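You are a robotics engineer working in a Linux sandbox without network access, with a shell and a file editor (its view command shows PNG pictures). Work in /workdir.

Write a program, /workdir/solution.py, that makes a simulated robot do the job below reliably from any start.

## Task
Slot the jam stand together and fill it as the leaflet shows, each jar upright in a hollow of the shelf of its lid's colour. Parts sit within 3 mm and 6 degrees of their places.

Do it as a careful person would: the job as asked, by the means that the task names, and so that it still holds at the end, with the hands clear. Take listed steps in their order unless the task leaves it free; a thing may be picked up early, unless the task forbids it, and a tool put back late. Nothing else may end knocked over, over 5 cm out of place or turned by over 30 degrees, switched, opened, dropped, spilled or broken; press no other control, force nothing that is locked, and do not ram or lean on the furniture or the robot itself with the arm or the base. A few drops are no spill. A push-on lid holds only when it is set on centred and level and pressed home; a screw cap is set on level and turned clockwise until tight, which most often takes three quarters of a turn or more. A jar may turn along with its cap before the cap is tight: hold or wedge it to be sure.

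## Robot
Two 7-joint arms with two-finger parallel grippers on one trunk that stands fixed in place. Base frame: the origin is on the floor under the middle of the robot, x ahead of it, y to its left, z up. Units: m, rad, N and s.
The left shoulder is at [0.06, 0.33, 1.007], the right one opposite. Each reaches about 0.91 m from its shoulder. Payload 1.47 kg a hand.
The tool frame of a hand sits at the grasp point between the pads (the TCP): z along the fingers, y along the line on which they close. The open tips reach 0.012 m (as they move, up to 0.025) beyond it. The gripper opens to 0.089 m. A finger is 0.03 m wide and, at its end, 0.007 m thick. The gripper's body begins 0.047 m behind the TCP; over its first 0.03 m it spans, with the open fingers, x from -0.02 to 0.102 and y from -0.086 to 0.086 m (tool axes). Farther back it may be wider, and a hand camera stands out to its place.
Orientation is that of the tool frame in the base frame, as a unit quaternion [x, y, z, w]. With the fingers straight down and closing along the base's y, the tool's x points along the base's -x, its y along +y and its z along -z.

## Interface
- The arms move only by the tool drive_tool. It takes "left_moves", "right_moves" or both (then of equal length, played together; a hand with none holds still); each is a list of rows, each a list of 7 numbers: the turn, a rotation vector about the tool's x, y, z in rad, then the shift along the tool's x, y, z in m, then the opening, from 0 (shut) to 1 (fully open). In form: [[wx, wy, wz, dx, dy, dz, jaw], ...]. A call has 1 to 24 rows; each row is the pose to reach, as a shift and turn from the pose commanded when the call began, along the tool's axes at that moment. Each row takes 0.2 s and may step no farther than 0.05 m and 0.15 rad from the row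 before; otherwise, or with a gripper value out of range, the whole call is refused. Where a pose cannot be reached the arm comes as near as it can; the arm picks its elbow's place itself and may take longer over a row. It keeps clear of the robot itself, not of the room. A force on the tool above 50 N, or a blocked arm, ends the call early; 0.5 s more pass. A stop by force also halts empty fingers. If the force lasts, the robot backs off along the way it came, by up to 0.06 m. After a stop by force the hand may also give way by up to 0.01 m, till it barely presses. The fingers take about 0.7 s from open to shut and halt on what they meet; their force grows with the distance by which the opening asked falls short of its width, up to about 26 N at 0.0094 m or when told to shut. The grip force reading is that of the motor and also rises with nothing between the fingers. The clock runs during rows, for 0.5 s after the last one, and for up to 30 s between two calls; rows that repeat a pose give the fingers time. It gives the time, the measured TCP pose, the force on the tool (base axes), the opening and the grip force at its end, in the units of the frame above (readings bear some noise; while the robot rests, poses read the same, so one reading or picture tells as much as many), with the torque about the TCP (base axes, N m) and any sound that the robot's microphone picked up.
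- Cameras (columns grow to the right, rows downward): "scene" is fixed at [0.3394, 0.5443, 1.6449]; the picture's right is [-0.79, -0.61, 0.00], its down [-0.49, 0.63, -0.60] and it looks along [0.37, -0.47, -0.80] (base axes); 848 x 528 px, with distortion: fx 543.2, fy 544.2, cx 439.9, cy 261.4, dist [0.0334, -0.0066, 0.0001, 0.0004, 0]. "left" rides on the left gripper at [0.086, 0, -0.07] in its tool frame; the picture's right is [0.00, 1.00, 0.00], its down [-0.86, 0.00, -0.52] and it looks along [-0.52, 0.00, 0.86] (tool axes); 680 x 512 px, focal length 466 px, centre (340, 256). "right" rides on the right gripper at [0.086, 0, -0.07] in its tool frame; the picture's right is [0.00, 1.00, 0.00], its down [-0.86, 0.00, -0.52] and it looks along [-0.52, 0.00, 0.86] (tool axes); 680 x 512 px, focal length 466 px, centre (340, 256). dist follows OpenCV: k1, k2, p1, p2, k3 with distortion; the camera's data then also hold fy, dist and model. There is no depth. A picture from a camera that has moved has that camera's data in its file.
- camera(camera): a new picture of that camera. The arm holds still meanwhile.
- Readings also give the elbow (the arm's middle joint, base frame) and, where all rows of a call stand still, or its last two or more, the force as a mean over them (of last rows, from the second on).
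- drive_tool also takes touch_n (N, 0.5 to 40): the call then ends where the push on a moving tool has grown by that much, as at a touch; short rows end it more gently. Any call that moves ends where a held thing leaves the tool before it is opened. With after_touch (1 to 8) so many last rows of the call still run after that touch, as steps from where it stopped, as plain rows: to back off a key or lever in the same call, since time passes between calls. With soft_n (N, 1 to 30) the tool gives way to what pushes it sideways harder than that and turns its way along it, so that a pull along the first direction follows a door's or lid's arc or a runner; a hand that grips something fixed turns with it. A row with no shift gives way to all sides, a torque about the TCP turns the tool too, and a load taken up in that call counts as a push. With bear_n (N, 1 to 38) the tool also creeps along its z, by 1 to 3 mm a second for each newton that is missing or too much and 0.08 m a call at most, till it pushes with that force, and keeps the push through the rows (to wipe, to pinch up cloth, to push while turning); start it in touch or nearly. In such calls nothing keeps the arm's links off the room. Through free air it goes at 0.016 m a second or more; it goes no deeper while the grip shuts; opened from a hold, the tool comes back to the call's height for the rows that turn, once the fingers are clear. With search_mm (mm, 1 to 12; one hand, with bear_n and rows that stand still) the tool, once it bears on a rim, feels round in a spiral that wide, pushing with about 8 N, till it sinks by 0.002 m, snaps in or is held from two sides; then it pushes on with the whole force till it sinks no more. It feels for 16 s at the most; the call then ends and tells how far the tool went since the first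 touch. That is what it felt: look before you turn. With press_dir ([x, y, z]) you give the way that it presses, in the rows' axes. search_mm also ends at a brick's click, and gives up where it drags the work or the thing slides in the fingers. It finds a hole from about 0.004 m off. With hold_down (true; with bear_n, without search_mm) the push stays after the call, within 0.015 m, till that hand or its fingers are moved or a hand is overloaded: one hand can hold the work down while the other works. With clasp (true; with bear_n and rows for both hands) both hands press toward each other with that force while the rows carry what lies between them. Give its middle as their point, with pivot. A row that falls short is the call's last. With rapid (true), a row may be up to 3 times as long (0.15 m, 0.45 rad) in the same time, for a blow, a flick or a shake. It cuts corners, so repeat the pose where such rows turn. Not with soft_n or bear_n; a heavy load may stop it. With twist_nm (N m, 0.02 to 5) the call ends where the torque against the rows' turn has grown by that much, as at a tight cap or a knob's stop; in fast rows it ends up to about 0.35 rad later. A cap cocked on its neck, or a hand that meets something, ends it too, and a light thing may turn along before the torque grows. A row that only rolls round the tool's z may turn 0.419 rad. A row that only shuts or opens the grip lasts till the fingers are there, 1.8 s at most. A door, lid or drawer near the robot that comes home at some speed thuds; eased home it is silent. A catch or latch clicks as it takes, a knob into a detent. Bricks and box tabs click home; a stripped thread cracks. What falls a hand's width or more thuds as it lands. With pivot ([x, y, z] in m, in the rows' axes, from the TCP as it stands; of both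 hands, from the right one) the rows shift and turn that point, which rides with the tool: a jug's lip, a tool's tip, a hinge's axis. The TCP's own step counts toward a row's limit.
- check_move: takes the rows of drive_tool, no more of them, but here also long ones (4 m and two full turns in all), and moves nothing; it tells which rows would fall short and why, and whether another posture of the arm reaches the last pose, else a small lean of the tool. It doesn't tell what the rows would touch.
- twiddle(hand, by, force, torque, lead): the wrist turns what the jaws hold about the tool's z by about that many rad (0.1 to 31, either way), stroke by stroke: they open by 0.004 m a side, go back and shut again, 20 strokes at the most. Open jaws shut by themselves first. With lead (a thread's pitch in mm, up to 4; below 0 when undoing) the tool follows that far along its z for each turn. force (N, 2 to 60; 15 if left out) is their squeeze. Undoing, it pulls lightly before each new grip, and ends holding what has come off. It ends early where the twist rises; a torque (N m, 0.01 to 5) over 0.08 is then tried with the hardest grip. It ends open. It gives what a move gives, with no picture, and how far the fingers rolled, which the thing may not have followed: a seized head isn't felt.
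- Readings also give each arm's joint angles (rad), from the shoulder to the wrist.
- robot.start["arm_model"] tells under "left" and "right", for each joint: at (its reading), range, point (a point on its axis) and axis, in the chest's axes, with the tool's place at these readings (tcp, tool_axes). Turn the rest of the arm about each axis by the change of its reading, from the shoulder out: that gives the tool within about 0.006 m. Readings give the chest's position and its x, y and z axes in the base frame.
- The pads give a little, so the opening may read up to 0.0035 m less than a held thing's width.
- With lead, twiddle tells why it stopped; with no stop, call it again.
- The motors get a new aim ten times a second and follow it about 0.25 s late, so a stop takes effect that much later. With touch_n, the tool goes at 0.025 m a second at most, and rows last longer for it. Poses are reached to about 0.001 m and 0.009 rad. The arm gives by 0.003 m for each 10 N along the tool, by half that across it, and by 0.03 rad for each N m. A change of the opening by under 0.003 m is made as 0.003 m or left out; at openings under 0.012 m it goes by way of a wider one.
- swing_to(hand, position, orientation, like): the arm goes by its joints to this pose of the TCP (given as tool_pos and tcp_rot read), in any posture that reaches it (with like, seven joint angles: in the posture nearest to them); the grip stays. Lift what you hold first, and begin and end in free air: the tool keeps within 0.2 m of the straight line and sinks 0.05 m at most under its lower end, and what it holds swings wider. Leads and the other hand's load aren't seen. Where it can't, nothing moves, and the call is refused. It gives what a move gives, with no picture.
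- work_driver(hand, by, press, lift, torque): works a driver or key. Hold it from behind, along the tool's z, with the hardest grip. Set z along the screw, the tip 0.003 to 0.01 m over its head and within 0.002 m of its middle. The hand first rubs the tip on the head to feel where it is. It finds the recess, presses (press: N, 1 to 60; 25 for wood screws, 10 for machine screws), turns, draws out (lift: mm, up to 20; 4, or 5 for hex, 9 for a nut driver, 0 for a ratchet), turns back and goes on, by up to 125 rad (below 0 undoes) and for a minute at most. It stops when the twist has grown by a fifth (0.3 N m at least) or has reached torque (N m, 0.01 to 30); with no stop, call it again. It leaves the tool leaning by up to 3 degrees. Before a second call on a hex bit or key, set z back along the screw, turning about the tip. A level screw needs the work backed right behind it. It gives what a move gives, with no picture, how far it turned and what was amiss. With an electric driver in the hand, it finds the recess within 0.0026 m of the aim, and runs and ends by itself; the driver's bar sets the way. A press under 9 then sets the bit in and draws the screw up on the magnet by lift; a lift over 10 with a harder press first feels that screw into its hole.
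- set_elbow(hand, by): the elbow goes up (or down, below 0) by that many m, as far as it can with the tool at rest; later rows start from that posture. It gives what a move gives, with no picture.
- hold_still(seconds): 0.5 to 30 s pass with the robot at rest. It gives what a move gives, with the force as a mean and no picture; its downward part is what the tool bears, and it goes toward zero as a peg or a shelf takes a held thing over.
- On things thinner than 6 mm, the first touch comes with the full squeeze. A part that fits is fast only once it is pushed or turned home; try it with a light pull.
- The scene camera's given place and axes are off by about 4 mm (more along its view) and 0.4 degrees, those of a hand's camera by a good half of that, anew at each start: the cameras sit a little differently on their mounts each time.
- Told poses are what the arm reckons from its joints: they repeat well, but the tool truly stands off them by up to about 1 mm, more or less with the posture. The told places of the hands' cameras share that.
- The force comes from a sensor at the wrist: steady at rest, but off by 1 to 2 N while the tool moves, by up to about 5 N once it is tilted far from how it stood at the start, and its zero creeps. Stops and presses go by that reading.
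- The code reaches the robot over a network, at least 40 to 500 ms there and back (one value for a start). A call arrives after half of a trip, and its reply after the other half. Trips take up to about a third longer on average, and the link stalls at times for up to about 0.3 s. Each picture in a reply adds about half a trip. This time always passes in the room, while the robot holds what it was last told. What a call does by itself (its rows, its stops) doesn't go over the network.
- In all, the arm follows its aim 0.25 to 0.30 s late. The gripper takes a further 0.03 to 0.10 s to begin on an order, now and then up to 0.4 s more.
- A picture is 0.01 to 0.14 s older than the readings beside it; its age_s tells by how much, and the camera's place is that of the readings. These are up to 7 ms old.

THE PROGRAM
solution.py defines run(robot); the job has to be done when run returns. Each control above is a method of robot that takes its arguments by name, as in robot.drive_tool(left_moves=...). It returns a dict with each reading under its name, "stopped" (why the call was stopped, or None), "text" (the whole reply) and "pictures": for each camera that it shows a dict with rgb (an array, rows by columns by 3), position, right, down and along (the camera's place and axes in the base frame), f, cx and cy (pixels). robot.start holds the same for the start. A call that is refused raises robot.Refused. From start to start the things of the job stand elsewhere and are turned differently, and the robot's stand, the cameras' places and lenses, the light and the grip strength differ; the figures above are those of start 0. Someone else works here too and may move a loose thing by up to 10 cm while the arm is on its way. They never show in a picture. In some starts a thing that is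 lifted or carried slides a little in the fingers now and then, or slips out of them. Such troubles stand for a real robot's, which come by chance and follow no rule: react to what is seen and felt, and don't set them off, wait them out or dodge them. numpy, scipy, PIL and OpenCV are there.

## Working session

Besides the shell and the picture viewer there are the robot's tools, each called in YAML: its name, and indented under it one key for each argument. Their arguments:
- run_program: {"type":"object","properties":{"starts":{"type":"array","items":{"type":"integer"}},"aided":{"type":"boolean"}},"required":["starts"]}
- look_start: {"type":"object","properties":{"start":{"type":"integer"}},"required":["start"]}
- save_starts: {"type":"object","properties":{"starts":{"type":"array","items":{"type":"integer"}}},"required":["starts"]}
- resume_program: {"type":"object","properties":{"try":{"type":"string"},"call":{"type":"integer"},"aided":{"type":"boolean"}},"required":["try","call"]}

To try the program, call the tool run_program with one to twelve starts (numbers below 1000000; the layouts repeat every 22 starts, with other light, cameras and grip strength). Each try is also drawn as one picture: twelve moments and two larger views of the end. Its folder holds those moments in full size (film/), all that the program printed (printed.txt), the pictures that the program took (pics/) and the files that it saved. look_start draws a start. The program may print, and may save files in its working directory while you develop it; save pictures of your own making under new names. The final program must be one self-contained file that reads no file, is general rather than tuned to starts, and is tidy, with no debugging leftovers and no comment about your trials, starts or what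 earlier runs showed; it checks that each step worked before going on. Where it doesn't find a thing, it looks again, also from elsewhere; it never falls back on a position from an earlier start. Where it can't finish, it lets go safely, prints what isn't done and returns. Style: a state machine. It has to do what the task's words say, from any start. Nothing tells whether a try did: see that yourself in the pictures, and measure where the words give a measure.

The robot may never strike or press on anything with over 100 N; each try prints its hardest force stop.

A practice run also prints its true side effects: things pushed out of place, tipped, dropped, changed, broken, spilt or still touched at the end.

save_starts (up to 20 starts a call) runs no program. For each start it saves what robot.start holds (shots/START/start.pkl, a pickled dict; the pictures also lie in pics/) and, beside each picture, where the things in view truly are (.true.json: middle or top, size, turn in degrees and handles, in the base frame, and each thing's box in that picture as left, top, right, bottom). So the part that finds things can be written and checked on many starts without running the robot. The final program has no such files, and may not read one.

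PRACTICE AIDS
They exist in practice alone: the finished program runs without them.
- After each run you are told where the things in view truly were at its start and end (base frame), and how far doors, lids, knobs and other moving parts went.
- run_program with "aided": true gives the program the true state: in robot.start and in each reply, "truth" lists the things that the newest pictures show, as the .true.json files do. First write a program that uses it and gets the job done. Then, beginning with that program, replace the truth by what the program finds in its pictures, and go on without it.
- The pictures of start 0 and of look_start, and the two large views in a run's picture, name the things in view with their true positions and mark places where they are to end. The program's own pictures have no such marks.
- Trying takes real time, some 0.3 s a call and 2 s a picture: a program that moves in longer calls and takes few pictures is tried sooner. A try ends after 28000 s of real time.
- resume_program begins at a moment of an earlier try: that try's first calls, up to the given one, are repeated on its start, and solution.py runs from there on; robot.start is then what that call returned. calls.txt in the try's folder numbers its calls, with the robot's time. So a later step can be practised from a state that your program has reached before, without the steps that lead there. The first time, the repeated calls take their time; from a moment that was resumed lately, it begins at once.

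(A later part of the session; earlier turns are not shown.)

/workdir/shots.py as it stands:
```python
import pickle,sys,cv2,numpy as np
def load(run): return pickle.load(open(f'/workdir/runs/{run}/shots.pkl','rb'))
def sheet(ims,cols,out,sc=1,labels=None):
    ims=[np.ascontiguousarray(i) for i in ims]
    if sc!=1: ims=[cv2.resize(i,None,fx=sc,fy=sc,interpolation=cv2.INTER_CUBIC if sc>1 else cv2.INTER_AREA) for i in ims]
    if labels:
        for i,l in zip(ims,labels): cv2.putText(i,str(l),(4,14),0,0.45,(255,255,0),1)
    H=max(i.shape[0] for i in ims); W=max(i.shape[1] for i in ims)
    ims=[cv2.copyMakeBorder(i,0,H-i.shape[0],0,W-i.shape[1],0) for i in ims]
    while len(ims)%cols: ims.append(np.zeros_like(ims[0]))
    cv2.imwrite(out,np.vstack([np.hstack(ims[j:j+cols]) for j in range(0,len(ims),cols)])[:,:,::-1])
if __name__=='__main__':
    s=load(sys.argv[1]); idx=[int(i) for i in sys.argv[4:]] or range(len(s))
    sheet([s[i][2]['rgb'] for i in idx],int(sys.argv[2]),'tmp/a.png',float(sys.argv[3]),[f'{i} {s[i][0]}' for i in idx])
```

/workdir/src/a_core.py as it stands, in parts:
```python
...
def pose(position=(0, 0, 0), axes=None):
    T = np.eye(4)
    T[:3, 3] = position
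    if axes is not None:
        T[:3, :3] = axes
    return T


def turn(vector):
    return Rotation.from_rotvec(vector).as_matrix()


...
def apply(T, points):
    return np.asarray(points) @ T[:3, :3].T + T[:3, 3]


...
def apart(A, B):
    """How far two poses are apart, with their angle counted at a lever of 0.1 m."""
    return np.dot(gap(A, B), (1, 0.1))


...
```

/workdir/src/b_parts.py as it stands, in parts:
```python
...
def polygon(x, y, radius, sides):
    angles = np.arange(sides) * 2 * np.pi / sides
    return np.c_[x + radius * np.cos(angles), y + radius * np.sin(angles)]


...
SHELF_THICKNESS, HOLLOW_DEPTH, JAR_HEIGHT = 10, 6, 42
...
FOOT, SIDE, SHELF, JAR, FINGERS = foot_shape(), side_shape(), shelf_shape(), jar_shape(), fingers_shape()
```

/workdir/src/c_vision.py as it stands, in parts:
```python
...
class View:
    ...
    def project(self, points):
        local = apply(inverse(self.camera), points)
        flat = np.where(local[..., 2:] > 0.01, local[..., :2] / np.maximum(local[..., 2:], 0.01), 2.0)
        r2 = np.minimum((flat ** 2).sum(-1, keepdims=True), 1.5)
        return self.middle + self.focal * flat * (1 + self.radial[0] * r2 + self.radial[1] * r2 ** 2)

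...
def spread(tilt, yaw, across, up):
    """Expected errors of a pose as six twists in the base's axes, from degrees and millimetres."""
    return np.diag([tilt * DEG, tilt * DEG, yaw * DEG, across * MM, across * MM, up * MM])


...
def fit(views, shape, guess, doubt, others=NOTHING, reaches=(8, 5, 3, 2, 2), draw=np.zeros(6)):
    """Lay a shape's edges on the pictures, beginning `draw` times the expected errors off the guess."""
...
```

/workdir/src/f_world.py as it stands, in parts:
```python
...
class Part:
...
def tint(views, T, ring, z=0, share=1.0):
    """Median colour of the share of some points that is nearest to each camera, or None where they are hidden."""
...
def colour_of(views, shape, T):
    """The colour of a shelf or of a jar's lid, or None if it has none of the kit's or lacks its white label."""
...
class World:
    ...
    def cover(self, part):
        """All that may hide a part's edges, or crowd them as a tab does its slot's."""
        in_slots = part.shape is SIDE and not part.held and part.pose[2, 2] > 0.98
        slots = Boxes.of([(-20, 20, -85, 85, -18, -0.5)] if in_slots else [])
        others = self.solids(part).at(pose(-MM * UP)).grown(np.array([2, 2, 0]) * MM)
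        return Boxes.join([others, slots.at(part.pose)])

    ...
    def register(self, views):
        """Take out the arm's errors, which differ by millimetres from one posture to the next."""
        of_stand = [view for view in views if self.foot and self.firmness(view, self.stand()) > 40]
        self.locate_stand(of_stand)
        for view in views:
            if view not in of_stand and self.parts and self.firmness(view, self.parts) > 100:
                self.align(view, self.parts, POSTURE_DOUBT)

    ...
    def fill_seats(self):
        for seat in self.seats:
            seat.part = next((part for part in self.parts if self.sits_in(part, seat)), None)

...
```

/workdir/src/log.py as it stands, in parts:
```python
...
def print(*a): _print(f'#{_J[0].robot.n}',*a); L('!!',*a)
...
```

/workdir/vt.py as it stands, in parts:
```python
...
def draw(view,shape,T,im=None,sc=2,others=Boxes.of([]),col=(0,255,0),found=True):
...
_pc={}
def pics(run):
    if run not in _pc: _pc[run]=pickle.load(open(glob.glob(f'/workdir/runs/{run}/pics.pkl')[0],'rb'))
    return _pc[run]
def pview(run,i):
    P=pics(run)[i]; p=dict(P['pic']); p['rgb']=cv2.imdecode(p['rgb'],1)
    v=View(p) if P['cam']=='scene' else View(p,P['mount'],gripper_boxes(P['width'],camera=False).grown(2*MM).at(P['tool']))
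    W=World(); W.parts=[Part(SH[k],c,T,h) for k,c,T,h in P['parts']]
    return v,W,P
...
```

View /workdir/tmp/a.png

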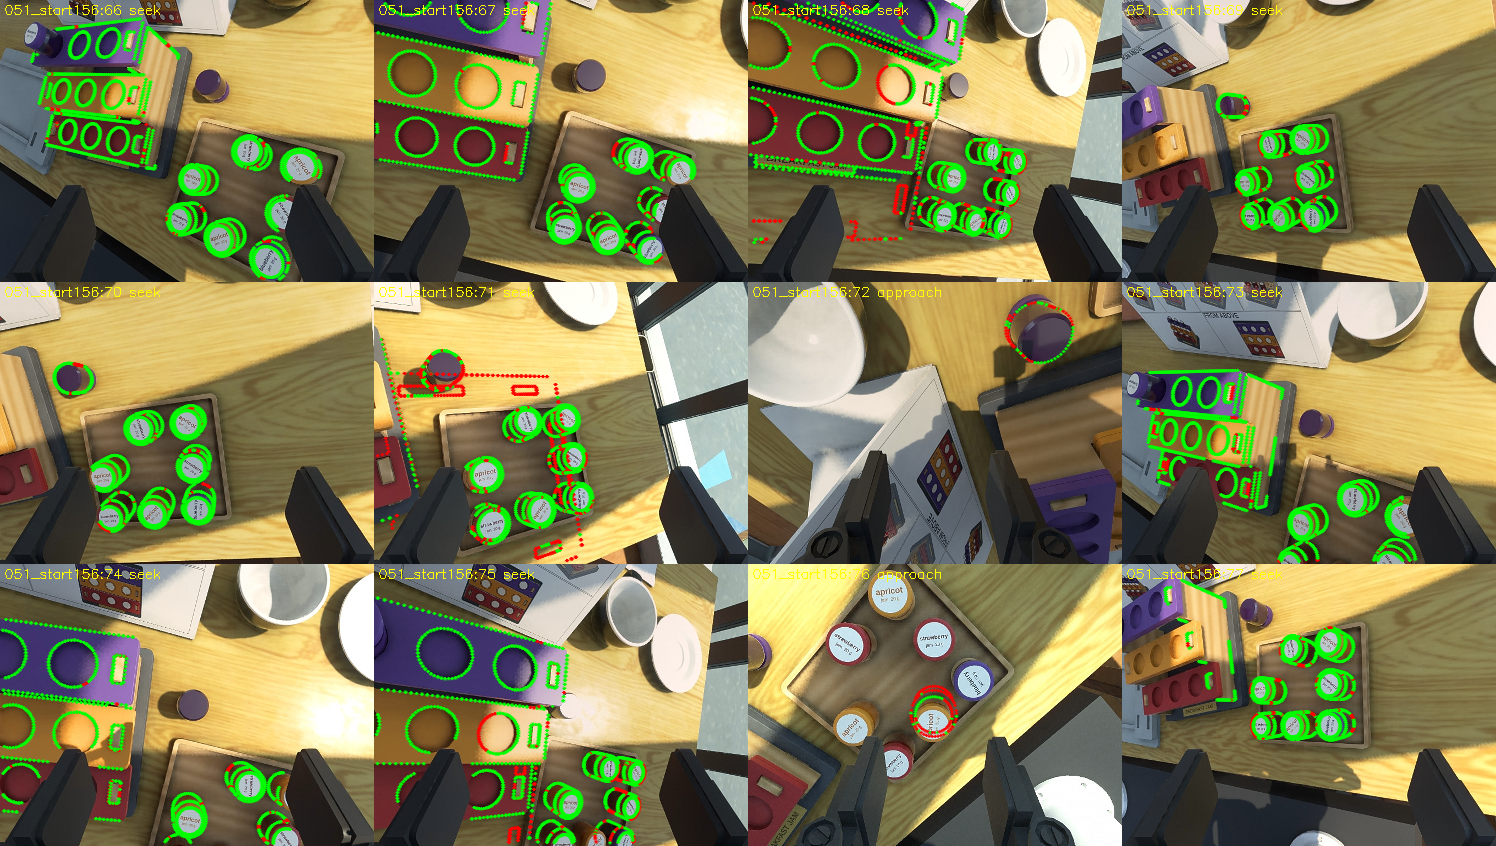

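```bash
cd /workdir && cat vt.py; sed -n 110,165p src/b_parts.py; cat src/c_vision.py
```

```text
import sys,pickle,time
sys.path.insert(0,'/workdir')
import glob
for f in sorted(glob.glob('/workdir/src/[a-z]_*.py')): exec(open(f).read())
from shots import load,sheet
np.set_printoptions(precision=2,suppress=True,linewidth=170)
LAY=pickle.load(open('/workdir/layouts.pkl','rb'))
N10=(0,1,2,5,8,9,11,14,15,17,18,20)
def tpose(t):
    n=t['name']; c=t['centre']
    if 'foot' in n: return FOOT,level(c[0],c[1],t['foot_top_z'][1],t['yaw']*DEG)
    if 'side' in n: return SIDE,level(c[0],c[1],t['foot_top_z'][0]+0.012,t['yaw']*DEG)
    if 'shelf' in n: return SHELF,level(c[0],c[1],t['foot_top_z'][1],t['yaw']*DEG)
    if 'jam jar' in n: return JAR,level(c[0],c[1],t['foot_top_z'][1],0)
    return None,None
def draw(view,shape,T,im=None,sc=2,others=Boxes.of([]),col=(0,255,0),found=True):
    if im is None: im=cv2.resize(view.rgb.astype(np.uint8),None,fx=sc,fy=sc,interpolation=cv2.INTER_CUBIC)
    e=visible_edges(view,shape,T,others).at(T)
    if not len(e.point): return im
    p=view.project(e.point); f,n,s=seek_edges(view,e,3)
    for a,b,w in zip(p,f,s):
        ok=np.linalg.norm(a-b)<1.2 and w>0.5
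        cv2.circle(im,tuple(np.round(((a+0.5)*sc-0.5)*16).astype(int)),16,col if ok or not found else (255,0,0),-1,cv2.LINE_AA,4)
    return im
MOUNT=pose((0.0852,0,-0.0705),np.array([[0,1,0],[-0.8558,0,-0.5173],[-0.5173,0,0.8558]]).T)
def mkview(sh,mount=np.eye(4),w=0.089):
    v=View(sh[2],mount)
    if 'dist' in sh[2] or sh[0]=='scene': v.hand='scene'; return v
    tool=v.told@inverse(MOUNT)
    v.hand=min(('left','right'),key=lambda h:np.linalg.norm(np.array(sh[1][h+'_tool_pos'])-tool[:3,3]))
    w=sh[1][v.hand+'_gripper_width']; v.tool=pose(sh[1][v.hand+'_tool_pos'],Rotation.from_quat(sh[1][v.hand+'_tcp_rot']).as_matrix())
    b=Boxes.join([pad_boxes(w),hand_boxes(w)]).at(tool)
    b=Boxes(*(np.delete(a,[6,7],0) for a in vars(b).values())); b.half=b.half+0.003; v.screens=b
    return v
class Pt:
    def __init__(s,name,shape,pose): s.name,s.shape,s.pose=name,shape,pose
GROUND=Boxes.of([(0,2e3,-2e3,2e3,700,749)]); RACK=Boxes.of([(0,2e3,-2e3,2e3,700,767.5)])
def parts_of(n): return [Pt(t['name'],*tpose(t)) for k in LAY[n] for t in LAY[n][k] if tpose(t)[0]]
def oth(parts,p): return Boxes.join([RACK if p.shape is SIDE else GROUND]+[q.shape.boxes.at(q.pose) for q in parts if q is not p])
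def calibrated(n):
    s=load(f'010_start{n}'); views=[mkview(x) for x in s]; parts=parts_of(n); mounts={}
    for h in ('left','right'):
        vs=[v for v in views if v.hand==h]
        for it in range(2):
            S=[]
            for v in vs:
                for p in parts:
                    if p.shape in (FOOT,SHELF):
                        f=fit(v,p.shape,p.pose,(.02,.02,.1,.01,.01,.01),oth(parts,p),reaches=(8,5,3,2,2) if it==0 else (4,2,2))
                        if f.support>0.8 and f.count>120: S.append((v,p,f))
            m=calibrate(S)
            for v in vs: v.mount=m
        mounts[h]=m
    return s,views,parts,mounts
def loaded(n):
    M=pickle.load(open('/workdir/tmp/mounts.pkl','rb'))[n]; s=load(f'010_start{n}'); views=[mkview(x) for x in s]
    for v,x in zip(views,s): v.mount=M.get(v.hand,np.eye(4)); v.tag=x[0]
    return views,parts_of(n)
SH={v:k for k,v in KINDS.items()}
_pc={}
def pics(run):
    if run not in _pc: _pc[run]=pickle.load(open(glob.glob(f'/workdir/runs/{run}/pics.pkl')[0],'rb'))
    return _pc[run]
def pview(run,i):
    P=pics(run)[i]; p=dict(P['pic']); p['rgb']=cv2.imdecode(p['rgb'],1)
    v=View(p) if P['cam']=='scene' else View(p,P['mount'],gripper_boxes(P['width'],camera=False).grown(2*MM).at(P['tool']))
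    W=World(); W.parts=[Part(SH[k],c,T,h) for k,c,T,h in P['parts']]
    return v,W,P
def pdraw(run,i,sc=1):
    v,W,P=pview(run,i); im=cv2.resize(v.rgb.astype(np.uint8),None,fx=sc,fy=sc,interpolation=cv2.INTER_CUBIC)
    for k,g,T in P['fits']:
        c=[p for p in W.parts if p.shape is SH[k]]
        if c: im=draw(v,SH[k],T,im,sc,W.model(min(c,key=lambda p:gap(p.pose,g)[0]))[1])
    return im
def side_shape():
    """Origin in the middle of the body's lower edge, y toward the high end."""
    outline, spans, tabs = [(-91.3, 0)], [], []
    for a, b in ((-75, -45), (15, 75)):
        outline += [(a, 0), (a, -TAB), (b, -TAB), (b, 0)]
        spans.append((-4.5, 4.5, a, b, -TAB, 1))
    outline.append((91.3, 0))
    for y, z in zip(STEP_Y.values(), STEP_Z.values()):
        outline += [(outline[-1][0], z), (y - 30.3, z)]
        spans += [(-4.5, 4.5, y - 30.5, 91.5, 0, z), (-4.5, 4.5, y - 11, y + 11, z - 1, z + STEM)]
        stem = rectangle(0, y, 9, 22)
        corners = prism(stem, z, z + STEM)
        crown = loft([(stem, z), (stem, z + STEM), (rectangle(0, y, 6.6, 19.6), z + STEM + CROWN)])
        tabs += [corners.only(corners.along[:, 2] > 0.9), crown.only(crown.point[:, 2] > (z + 1) * MM)]
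    body = prism(np.array(outline), -4.5, 4.5).at(pose(axes=np.roll(np.eye(3), 1, 0)))
    under_tab = (body.normals[..., 2].max(1) > 0.9) & (abs((body.point[:, 1] / MM + 30.5) % 61 - 30.5) < 11.5)
    return Shape(Edges.join([body.only(~under_tab), *tabs]), Boxes.of(spans))


def shelf_shape():
    """Origin in the middle of the top face, x along its length."""
    holes = [marking(rectangle(x, 0, 10.4, 23.4), -1) for x in (-SLOT_X, SLOT_X)]
    holes += [slot.at(SHELF_UNDERSIDE) for slot in holes]
    holes += [marking(polygon(x, 0, 20, 16), -1, 2.5) for x in HOLLOW_X]
    body = prism(rectangle(0, 0, 220, 58, 4), -SHELF_THICKNESS, 0, step=4, rounded=True)
    spans = [(-90.8, 90.8, -29, 29), (-110, -101.2, -29, 29), (101.2, 110, -29, 29),
             (-110, 110, -29, -11.7), (-110, 110, 11.7, 29)]
    return Shape(Edges.join([body, *holes]), Boxes.of([(*span, -SHELF_THICKNESS, 0) for span in spans]), glossy=True)


def jar_shape():
    """Origin in the middle of the lid."""
    profiles = ((19, -10), (18.7, -1.2), (17.5, 0)), ((17, -JAR_HEIGHT), (18.85, -39), (18.85, -20))
    lid, glass = (loft([(polygon(0, 0, radius, 48), z) for radius, z in profile]) for profile in profiles)
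    skirt = lid.point[:, 2] < -9 * MM
    lid.normals[skirt, 1], lid.widths[skirt] = lid.normals[skirt, 0], 1.0
    flanks = Edges.join(prism(polygon(0, 0, 18.85, 48), *span, step=5) for span in ((-39, -16), (-10, -1)))
    flanks = replace(flanks, widths=flanks.widths / 100).only(flanks.along[:, 2] > 0.9)
    edges = [lid, glass.only(glass.point[:, 2] < -30 * MM), flanks, marking(polygon(0, 0, 15.1, 48), 1)]
    return Shape(Edges.join(edges), cylinder(19, -JAR_HEIGHT, 0), convex=True)


def fingers_shape():
    """The outline that the open fingers show to their own camera; origin at the TCP."""
    lines = np.array([((-10, 44.6, 10.65), (10, 44.6, 10.65)), ((-14.7, 44.6, 7), (-14.7, 44.6, -10)),
                      ((15, 47.6, 10.6), (15, 50.6, 10.6)), ((15, 52.35, 9), (15, 52.35, -1)),
                      ((8, 58.6, -2), (8, 58.6, -22))])
    return Shape(Edges.join(Edges.line(*line * (1, way, 1), (UP, -UP), (1, 1), step=1.5)
                            for line in lines for way in (-1, 1)), NOTHING)


FOOT, SIDE, SHELF, JAR, FINGERS = foot_shape(), side_shape(), shelf_shape(), jar_shape(), fingers_shape()


# ---------------------------------------------------------------- pictures and edge fitting

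class View:
    """One picture with its camera; `mount` corrects the told camera pose."""

    def __init__(self, picture, mount=np.eye(4), screens=NOTHING):
        u, _, vt = np.linalg.svd(np.array([picture[k] for k in ("right", "down", "along")]).T)
        self.told = pose(picture["position"], u @ vt)
        self.mount = mount
        self.screens = screens
        self.focal = np.array([picture["f"], picture.get("fy", picture["f"])])
        self.middle = np.array([picture["cx"], picture["cy"]]) - 0.5
        self.radial = picture.get("dist", (0.0, 0.0))[:2]
        self.rgb = np.asarray(picture["rgb"], np.float32)
        self.image = np.log(cv2.GaussianBlur(self.rgb, (0, 0), 0.7) + 30)

    @property
    def camera(self):
        return self.told @ self.mount

    @property
    def eye(self):
        return self.camera[:3, 3]

    def screened(self, boxes):
        self.screens = Boxes.join([self.screens, boxes])
        return self

    def project(self, points):
        local = apply(inverse(self.camera), points)
        flat = np.where(local[..., 2:] > 0.01, local[..., :2] / np.maximum(local[..., 2:], 0.01), 2.0)
        r2 = np.minimum((flat ** 2).sum(-1, keepdims=True), 1.5)
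        return self.middle + self.focal * flat * (1 + self.radial[0] * r2 + self.radial[1] * r2 ** 2)

    def holds(self, pixels, border=4):
        return ((pixels > border) & (pixels < np.array(self.rgb.shape[1::-1]) - 1 - border)).all(-1)

    def shows(self, points, others=NOTHING):
        seen = self.holds(self.project(points))
        seen[seen] = ~Boxes.join([self.screens, others]).hide(self.eye, points[seen])
        return seen

    def sample(self, pixels):
        grid = pixels.reshape(len(pixels), -1, 2).astype(np.float32)
        values = cv2.remap(self.image, grid, None, cv2.INTER_LINEAR, borderMode=cv2.BORDER_REPLICATE)
        return values.reshape(*pixels.shape[:-1], 3)


def visible_edges(view, shape, T, others):
    """The edges that stand out in the picture: outlines, and creases between two broad faces."""
    edges = shape.edges.at(T)
    sight = view.eye - edges.point
    distance = np.linalg.norm(sight, axis=1, keepdims=True)
    breadth = np.einsum("nki,ni->nk", edges.normals, sight) * edges.widths * view.focal[0] / distance ** 2
    mirroring = shape.glossy & (breadth.max(1) > 1.4) & (breadth.max(1) < 5)
    keep = (breadth.prod(1) < 0) & ~mirroring | (breadth.min(1) > 5)
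    keep &= abs((edges.along * sight / distance).sum(1)) < 0.95
    keep[keep] = view.shows(edges.point[keep], others if shape.convex else Boxes.join([others, shape.boxes.at(T)]))
    return shape.edges.only(keep)


def seek_edges(view, edges, reach):
    """For each edge point: the nearest strong edge in the picture, its normal and its strength."""
    pixels = view.project(edges.point)
    along = view.project(edges.point + edges.along * MM) - pixels
    along /= np.linalg.norm(along, axis=1, keepdims=True)
    normal = np.c_[along[:, 1], -along[:, 0]]
    steps = np.arange(-2 * reach - 3, 2 * reach + 4) / 2
    grid = (pixels[:, None, None] + steps[:, None, None] * normal[:, None, None]
            + np.arange(-2, 3)[:, None] * along[:, None, None])
    profile = np.exp(view.sample(grid)).mean(2)
    rise = (profile[:, 2:] - profile[:, :-2]) / profile.mean((1, 2), keepdims=True)
    slope = np.linalg.norm(rise, axis=2) * (rise.sum(2) * edges.tone[:, None] >= 0)
    before, here, after = slope[:, :-2], slope[:, 1:-1], slope[:, 2:]
    peak = here * ((here >= before) & (here > after))
    best = np.argmax(peak * np.exp(-(steps[2:-2] / reach) ** 2), 1)
    before, here, after, peak = (a[np.arange(len(best)), best] for a in (before, here, after, peak))
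    offset = steps[2:-2][best] + np.clip(0.25 * (after - before) / (2 * here - before - after + 1e-9), -0.3, 0.3)
    return pixels + offset[:, None] * normal, normal, peak ** 2 / (peak ** 2 + 0.04 ** 2)


def spread(tilt, yaw, across, up):
    """Expected errors of a pose as six twists in the base's axes, from degrees and millimetres."""
    return np.diag([tilt * DEG, tilt * DEG, yaw * DEG, across * MM, across * MM, up * MM])


def leverage(view, edges):
    """For each edge point, the level direction in which a shift of the part would show there."""
    across = np.cross(edges.along, edges.point - view.eye)
    return across[:, :2] / np.linalg.norm(across, axis=1, keepdims=True)


def firmness(view, shape, T, others):
    """How many visible edge points hold a shape in the level direction in which the fewest do."""
    pulls = leverage(view, visible_edges(view, shape, T, others).at(T))
    return np.linalg.eigvalsh(pulls.T @ pulls)[0]


@dataclass
class Fit:
    """A measured pose, the share of its `count` edge points that agree, and the weight of its twists."""
    pose: np.ndarray
    support: float = 0.0
    count: int = 0
    information: np.ndarray = None

    @property
    def evidence(self):
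        return self.support * self.count / (self.count + 10)

    @property
    def proof(self):
        """How many more points agree than would by chance."""
        return (self.support - 0.5) * self.count


def fit(views, shape, guess, doubt, others=NOTHING, reaches=(8, 5, 3, 2, 2), draw=np.zeros(6)):
    """Lay a shape's edges on the pictures, beginning `draw` times the expected errors off the guess."""
    doubt = adjoint(pose(axes=guess[:3, :3].T)) @ doubt
    prior = np.linalg.inv(doubt @ doubt.T)
    T = guess @ from_twist(doubt @ draw)
    for reach in reaches:
        seen = [(view, visible_edges(view, shape, T, others)) for view in views]
        seen = [(view, edges) for view, edges in seen if len(edges.point) >= 12]
        if not seen:
            return Fit(guess)
        found, normal, strength = map(np.concatenate, zip(*(seek_edges(v, edges.at(T), reach) for v, edges in seen)))

        def misfit(P):
            return ((np.concatenate([v.project(apply(P, edges.point)) for v, edges in seen]) - found) * normal).sum(1)

        error = misfit(T)
        J = np.array([misfit(T @ from_twist(step)) - error for step in np.eye(6) * 1e-5]).T / 1e-5
        for scale in (0.7, 0.45, 0.3, 0.3):
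            weight = strength / (1 + (error / (scale * reach + 0.3)) ** 2) ** 2
            information = J.T @ (weight[:, None] * J)
            pull = J.T @ (weight * error) + prior @ twist_of(inverse(guess) @ T)
            T = T @ from_twist(-np.linalg.solve(information + prior, pull))
            error = misfit(T)
    zoom = np.concatenate([v.focal[0] / np.linalg.norm(edges.at(T).point - v.eye, axis=1) for v, edges in seen])
    agree = strength * (abs(error) < np.maximum(1.2, 0.25 * MM * zoom))
    pulls = (np.concatenate([leverage(v, edges.at(T)) for v, edges in seen]) @ polygon(0, 0, 1, 36).T) ** 2
    weakest = ((agree @ pulls + 2) / (pulls.sum(0) + 2)).min()
    return Fit(T, min(agree.mean(), weakest + 0.15), len(found), information)


def bettered(best, others):
    """A fit or, as long as it fails to take hold, whichever of the others is clearly better."""
    while best.count and best.support <= 0.78 and (other := next(others, None)):
        if other.support > best.support + max(0.08, 10 / best.count):
            best = other
    return best


def refit(views, shape, guess, doubt, others, starts=12, reaches=(8, 5, 3, 2, 2)):
    """A fit that starts again from round the guess where it fails to take hold."""
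    draws = np.random.default_rng(0).normal(size=(starts, 6))
    return bettered(fit(views, shape, guess, doubt, others, reaches),
                    (fit(views, shape, guess, doubt, others, reaches, draw) for draw in draws))


MOUNT_SPREAD = np.array([0.005, 0.005, 0.005, 3 * MM, 3 * MM, 5 * MM])
ARM_SPREAD = np.array([0.0006, 0.0006, 0.0006, 0.3 * MM, 0.3 * MM, 0.3 * MM])


def calibrate(sightings):
    """The mount that brings a camera's sightings (view, part, fit) of level parts and its fingers into agreement."""
    views = list(dict.fromkeys(view for view, _, _ in sightings))
    parts = list(dict.fromkeys(part for _, part, _ in sightings))
    spread = np.r_[MOUNT_SPREAD, np.tile(ARM_SPREAD, len(views)), np.ones(3 * len(parts))]
    normal, pull = np.diag(spread ** -2), np.zeros(len(spread))
    for view, part, seen in sightings:
        in_camera = inverse(view.camera) @ seen.pose
        v, p = 6 + 6 * views.index(view), 6 + 6 * len(views) + 3 * parts.index(part)
        J = np.zeros((6, len(spread)))
        J[:, :6] = adjoint(inverse(in_camera))
        if part.shape is not FINGERS:
            J[:, v:v + 6], J[2:5, p:p + 3] = J[:, :6], -np.eye(3)
        normal += J.T @ seen.information @ J
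        pull += J.T @ seen.information @ twist_of(inverse(view.told @ in_camera) @ part.pose)
    return from_twist(np.linalg.solve(normal, pull)[:6])


# ---------------------------------------------------------------- searching a picture

DEEPEST_CUT = 12 * MM


class EdgeMaps:
    """How well pictures, laid flat on planes of some heights, show edges of each direction."""

    def __init__(self, views, area, cell, radius, others):
        self.views, self.cell, self.others = views, cell, others
        self.rim = int(radius / cell) + 2
        ticks = (np.arange(low - self.rim * cell, high + self.rim * cell, cell) for low, high in zip(*area))
        self.xy = np.stack(np.meshgrid(*ticks, indexing="ij"), -1)
        self.planes = {}

    def flatten(self, view, z):
        """Where the plane is seen, the gradient's squares, and the gradient of brightness."""
        points = np.dstack([self.xy, np.full(self.xy.shape[:2], z)])
        pixels = view.project(points).astype(np.float32)
        blur = 0.4 * self.cell * view.focal[0] / max(view.eye[2] - z, 0.05)
        flat = cv2.remap(cv2.GaussianBlur(view.image, (0, 0), blur), pixels, None, cv2.INTER_LINEAR)
        sparse = points[::3, ::3]
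        seen = view.shows(sparse.reshape(-1, 3), self.others).reshape(sparse.shape[:2])
        seen = seen.repeat(3, 0).repeat(3, 1)[:len(flat), :flat.shape[1]] & view.holds(pixels)
        gx, gy = np.gradient(flat, axis=(0, 1))
        squares = np.array([np.einsum("ijc,ijc->ij", a, b) for a, b in ((gx, gx), (gx, gy), (gy, gy))])
        return seen, *(seen * squares / (squares[0] + squares[2] + 0.07 ** 2)), gx.sum(2), gy.sum(2)

    def plane(self, storey):
        """Maps for 16 directions of edges that are brighter on their left, then for 8 of either tone."""
        if storey not in self.planes:
            total, count = np.zeros((16, *self.xy.shape[:2]), np.float32), np.float32(0.3)
            for view in self.views:
                seen, xx, xy, yy, gx, gy = self.flatten(view, storey * self.cell)
                count = count + seen
                for sector, (y, x) in enumerate(np.float32(polygon(0, 0, 1, 16)[:8] * (1, -1))):
                    strength = (x * x * xx + 2 * x * y * xy + y * y * yy) ** 2
                    rising = strength * (x * gx + y * gy > 0)
                    total[sector] += rising
                    total[sector + 8] += strength - rising
            layers = np.concatenate([total, total[:8] + total[8:]])
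            self.planes[storey] = ((layers + 0.1) / count * 255).astype(np.uint8)
        return self.planes[storey]

    def score(self, edges):
        """Mean strength of the edges, for each place of the area that they may be shifted to."""
        sector = np.round(np.arctan2(edges.along[:, 1], edges.along[:, 0]) * 8 / np.pi).astype(int)
        layers = np.where(edges.tone == 0, 16 + sector % 8, (sector + 8 * (edges.tone < 0)) % 16)
        cells = np.round(edges.point / self.cell).astype(int) + (self.rim, self.rim, 0)
        rows, columns = (size - 2 * self.rim for size in self.xy.shape[:2])
        total = np.zeros((rows, columns), np.uint16)
        for (i, j, storey), layer in zip(cells.tolist(), layers.tolist()):
            total += self.plane(storey)[layer, i:i + rows, j:j + columns]
        return total / np.float32(255 * len(cells))


def plan_view(shape, attitude, most=110):
    """A sample of the near-level edges that show from straight above."""
    edges = shape.edges.at(attitude)
    rise = edges.normals[..., 2]
    sharp = (rise.min(1) < 0.1) | (edges.widths.min(1) > MM)
    edges = edges.only((rise.max(1) >= 0.1) & sharp & (abs(edges.along[:, 2]) < 0.8))
    if not shape.convex:
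        edges = edges.only(~shape.boxes.at(attitude).hide(attitude[:3, 3] + 10 * UP, edges.point))
    return edges.only(np.random.default_rng(0).permutation(len(edges.point))[:most])


def search(maps, shape, attitudes, yaws, most):
    """Likeliest poses of a shape that rests in one of the attitudes, turned and shifted on the level."""
    places = maps.xy[maps.rim:-maps.rim, maps.rim:-maps.rim]
    best, choice, trials = np.zeros(places.shape[:2], np.float32), np.zeros(places.shape[:2], int), []
    for attitude in attitudes:
        edges = plan_view(shape, attitude)
        for turning in (level(0, 0, 0, yaw) for yaw in yaws):
            score = maps.score(edges.at(turning))
            choice[score > best] = len(trials)
            best = np.maximum(best, score)
            trials.append(turning @ attitude)
    poses = []
    while len(poses) < most and best.max() > 0.37:
        peak = np.unravel_index(best.argmax(), best.shape)
        T = level(*places[peak], 0) @ trials[choice[peak]]
        if shape.boxes.at(T).clearance(maps.others) > -DEEPEST_CUT:
            poses.append(T)
        best[abs(places - places[peak]).max(2) < 0.017] = 0
    return poses
```

```bash
cd /workdir && cat > tmp/u156.py <<'E'
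exec(open('/workdir/vt.py').read())
R='051_start156'
T=pose((.470,-.225,.750),turn((np.pi,0,0)))
tiles=[]
for grp in ((66,67,68),(69,70,71),(73,74,75),(72,)):
    vs=[pview(R,i)[0] for i in grp]; W=pview(R,grp[-1])[1]; W.parts=[p for p in W.parts if apart(p.pose,T)>0.03 and np.linalg.norm(p.pose[:3,3]-T[:3,3])>.03]; W.fill_seats(); W.register(vs)
    cov=W.cover(Part(JAR,None,T))
    a=fit(vs,JAR,T,spread(.1,.1,2,.3),cov)
    b=fit(vs,JAR,T,spread(5,3,4,8),cov,(12, 12, 8, 8, 6, 4, 3, 2))
    for s in (a,b): print(grp,f'{s.support:.2f} n{s.count} proof {s.proof:.0f}',s.pose[:3,3]*1e3,s.pose[:3,2],colour_of(vs,JAR,s.pose))
    for v in vs:
        im=draw(v,JAR,a.pose,None,4,cov); c=(v.project(apply(T,(0,0,-.021))[None])[0]*4).astype(int)
        im=cv2.copyMakeBorder(im,400,400,400,400,0); r=170 if len(grp)>1 else 340
        tiles.append(cv2.resize(im[c[1]+400-r:c[1]+400+r,c[0]+400-r:c[0]+400+r],(340,340),interpolation=cv2.INTER_AREA))
sheet(tiles,5,'/workdir/tmp/a.png',1,['']*len(tiles))
E
python3 tmp/u156.py
```

```text
(66, 67, 68) 0.80 n214 proof 65 [ 469.1  -225.12  749.96] [ 0.  0. -1.] red
(66, 67, 68) 0.77 n208 proof 56 [ 471.35 -226.8   749.79] [ 0.07 -0.05 -1.  ] red
(69, 70, 71) 0.80 n276 proof 83 [ 469.25 -225.34  750.07] [ 0.  0. -1.] red
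(69, 70, 71) 0.84 n276 proof 93 [ 469.57 -225.17  750.05] [ 0.02  0.01 -1.  ] red
(73, 74, 75) 0.83 n180 proof 59 [ 469.16 -224.99  749.87] [ 0.  0. -1.] red
(73, 74, 75) 0.85 n190 proof 66 [ 469.3  -224.73  749.36] [ 0.01  0.01 -1.  ] red
(72,) 0.87 n90 proof 33 [ 469.15 -224.88  749.81] [-0. -0. -1.] None
(72,) 0.88 n71 proof 27 [ 466.87 -220.17  748.23] [-0.06  0.12 -0.99] purple
```

View /workdir/tmp/a.png

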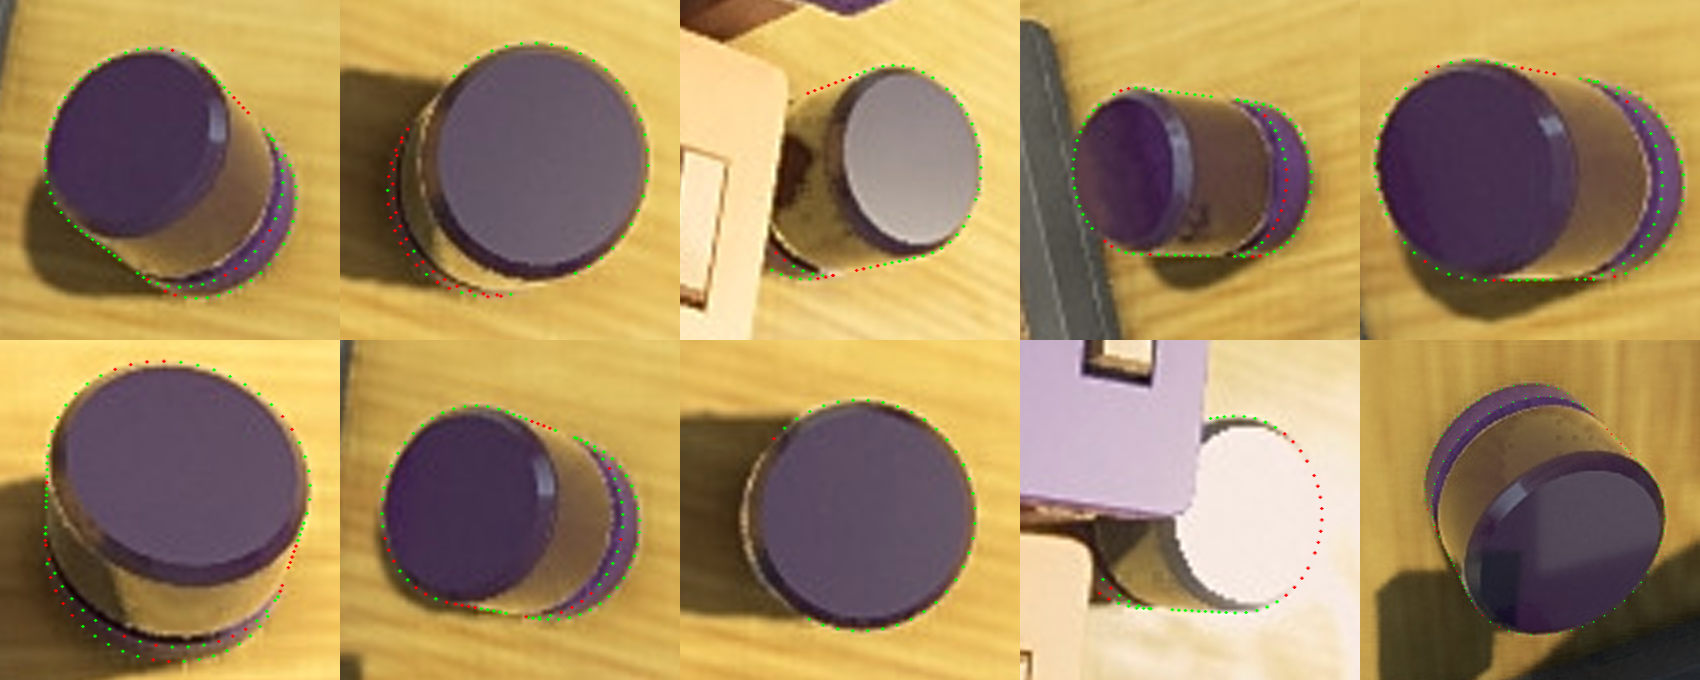

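```bash
cd /workdir && cat > tmp/u2.py <<'E'
exec(open('/workdir/vt.py').read())
import os
seen=set()
for f in sorted(glob.glob('runs/0*_start*/pics.pkl')):
    R=f.split('/')[1]
    if int(R[:3])<17: continue
    try: P=pickle.load(open(f,'rb'))
    except Exception: continue
    _pc.clear(); _pc[R]=P
    for i,p in enumerate(P):
        if p['state']!='seek' or not p.get('truth'): continue
        for x in p['truth']:
            if 'jam jar' in x['name'] and x['tilt']>150 and (R,tuple(np.round(x['centre'],2))) not in seen:
                seen.add((R,tuple(np.round(x['centre'],2))))
                T=pose((*x['centre'][:2],x['foot_top_z'][0]),turn((np.pi,0,0))); out=[]
                for j in range(i,min(i+6,len(P))):
                    v=pview(R,j)[0]; c=tint([v],T,polygon(0,0,10,40),-JAR_HEIGHT)
                    if c is not None: out.append(np.round(cv2.cvtColor(np.float32([[c]]),cv2.COLOR_RGB2HSV)[0,0][:2]*(1,100)).astype(int).tolist())
                print(R,i,x['name'],x['centre'],out)
E
timeout 550 python3 tmp/u2.py
```

```text
032_start72 98 red jam jar [0.516, -0.251, 0.771] [[344, 44], [339, 43], [235, 21], [180, 1]]
048_start162 103 red jam jar [0.713, -0.427, 0.771] [[244, 21], [351, 45], [0, 51], [328, 18]]
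048_start166 104 purple jam jar [0.651, -0.253, 0.776] [[237, 37], [247, 38], [252, 51], [240, 37], [237, 37], [238, 28]]
051_start151 128 red jam jar [0.546, -0.55, 0.771] [[327, 39], [340, 45], [313, 38], [229, 41]]
051_start156 66 purple jam jar [0.47, -0.225, 0.771] [[285, 37], [304, 14], [19, 12], [300, 42], [286, 37], [292, 22]]
```

```bash
cd /workdir && cat > tmp/u3.py <<'E'
exec(open('/workdir/vt.py').read())
rows=[]
for f in sorted(glob.glob('runs/0*_start*/pics.pkl')):
    R=f.split('/')[1]
    if int(R[:3])<17: continue
    try: P=pickle.load(open(f,'rb'))
    except Exception: continue
    _pc.clear(); _pc[R]=P
    for i,p in enumerate(P):
        if p['state'] not in('seek','approach') or not p.get('truth'): continue
        for x in p['truth']:
            if 'jam jar' in x['name'] and x['tilt']>150:
                T=pose((*x['centre'][:2],x['foot_top_z'][0]),turn((np.pi,0,0)))
                v,W,_=pview(R,i); W.parts=[q for q in W.parts if np.linalg.norm(apply(q.pose,(0,0,-.021))-x['centre'])>.025]
                cov=W.cover(Part(JAR,None,T)); s=fit([v],JAR,T,spread(.1,.1,3,.3),cov)
                if s.support<.6: continue
                d=v.eye-T[:3,3]; r=np.linalg.norm(d)
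                rows.append((R,i,x['name'].split()[0],np.degrees(np.arccos(d[2]/r)),r,colour_of([v],JAR,s.pose)))
pickle.dump(rows,open('tmp/u3.pkl','wb'))
for lo,hi in ((0,10),(10,20),(20,25),(25,30),(30,35),(35,45),(45,90)):
    r=[x for x in rows if lo<=x[3]<hi]
    print(lo,hi,'right',sum(x[2]==x[5] for x in r),'none',sum(x[5] is None for x in r),'wrong',[(x[0][-7:],x[1],x[5]) for x in r if x[5] not in(None,x[2])])
E
timeout 550 python3 tmp/u3.py
```

```text
0 10 right 2 none 1 wrong [('tart156', 74, 'orange'), ('tart156', 82, 'orange'), ('tart156', 102, 'orange'), ('tart156', 110, 'orange')]
10 20 right 4 none 3 wrong [('tart162', 115, 'orange'), ('tart156', 80, 'red'), ('tart156', 100, 'red')]
20 25 right 2 none 2 wrong [('start72', 106, 'orange'), ('tart162', 116, 'orange'), ('tart166', 104, 'red'), ('tart166', 109, 'red'), ('tart156', 71, 'red'), ('tart156', 79, 'red'), ('tart156', 86, 'red'), ('tart156', 99, 'red'), ('tart156', 117, 'red')]
25 30 right 3 none 4 wrong [('tart162', 123, 'orange'), ('tart162', 124, 'orange'), ('tart151', 129, 'orange'), ('tart156', 70, 'red'), ('tart156', 73, 'red'), ('tart156', 109, 'red')]
30 35 right 2 none 3 wrong [('start72', 144, 'orange'), ('tart166', 105, 'orange'), ('tart156', 68, 'orange'), ('tart156', 78, 'red'), ('tart156', 98, 'red')]
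35 45 right 15 none 4 wrong [('start72', 124, 'orange'), ('tart156', 81, 'orange'), ('tart156', 83, 'orange'), ('tart156', 101, 'orange'), ('tart156', 103, 'orange'), ('tart156', 125, 'orange')]
45 90 right 14 none 1 wrong [('tart166', 111, 'orange')]
```

```bash
cd /workdir && cat > tmp/u4.py <<'E'
exec(open('/workdir/vt.py').read())
rows=pickle.load(open('tmp/u3.pkl','rb')); last=None
for R,i,c,ang,r,_ in rows:
    if R!=last: _pc.clear(); print('\n',R,c,end=': '); last=R
    v,W,p=pview(R,i)
    x=[x for x in p['truth'] if 'jam jar' in x['name'] and x['tilt']>150][0]
    T=pose((*x['centre'][:2],x['foot_top_z'][0]),turn((np.pi,0,0)))
    t=tint([v],T,polygon(0,0,10,40),-JAR_HEIGHT)
    if t is not None:
        h=cv2.cvtColor(np.float32([[t]]),cv2.COLOR_RGB2HSV)[0,0]; print(f'{i}:h{h[0]:.0f}s{h[1]*100:.0f}v{h[2]:.0f}',end=' ')
E
timeout 550 python3 tmp/u4.py
```

```text
 032_start72 red: 99:h339s43v82 100:h235s21v156 104:h345s41v85 105:h343s46v82 106:h337s41v71 112:h225s25v173 113:h344s44v93 114:h343s54v82 115:h238s21v148 117:h341s49v72 124:h342s43v79 136:h343s48v82 137:h342s52v66 139:h341s46v74 141:h232s22v140 142:h346s38v80 143:h344s49v75 144:h340s44v76 153:h350s69v72 159:h349s51v74 160:h339s40v73 
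 048_start162 red: 105:h244s21v160 106:h351s45v102 107:h0s51v108 108:h328s18v137 109:h231s27v176 110:h323s25v96 115:h341s38v109 116:h337s37v106 122:h350s49v101 123:h355s47v112 124:h351s29v116 125:h349s49v92 126:h341s36v80 
 048_start166 purple: 104:h237s37v52 105:h247s38v47 106:h252s51v40 107:h240s37v49 108:h237s37v51 109:h238s28v52 111:h222s31v77 112:h246s40v50 113:h237s40v48 114:h230s39v46 
 051_start151 red: 129:h340s45v96 130:h313s38v100 133:h229s41v195 140:h332s43v84 141:h298s15v102 143:h285s24v102 144:h224s42v212 
 051_start156 purple: 66:h285s37v76 68:h19s12v159 69:h300s42v68 70:h286s37v75 71:h292s22v99 72:h282s33v67 73:h282s36v74 74:h290s19v97 77:h282s42v88 78:h296s26v82 79:h284s34v83 80:h351s9v138 81:h36s11v252 82:h268s15v128 83:h261s5v137 85:h291s46v56 86:h282s36v76 87:h300s13v98 88:h311s40v74 89:h271s32v100 97:h282s42v82 98:h297s27v78 99:h284s35v84 100:h350s9v139 101:h33s12v234 102:h272s16v121 103:h274s6v119 105:h293s45v56 106:h280s34v70 107:h290s13v95 108:h281s34v93 109:h283s37v75 110:h296s17v101 115:h297s43v71 116:h286s36v81 117:h290s23v90 124:h286s35v85 125:h306s13v110 
```

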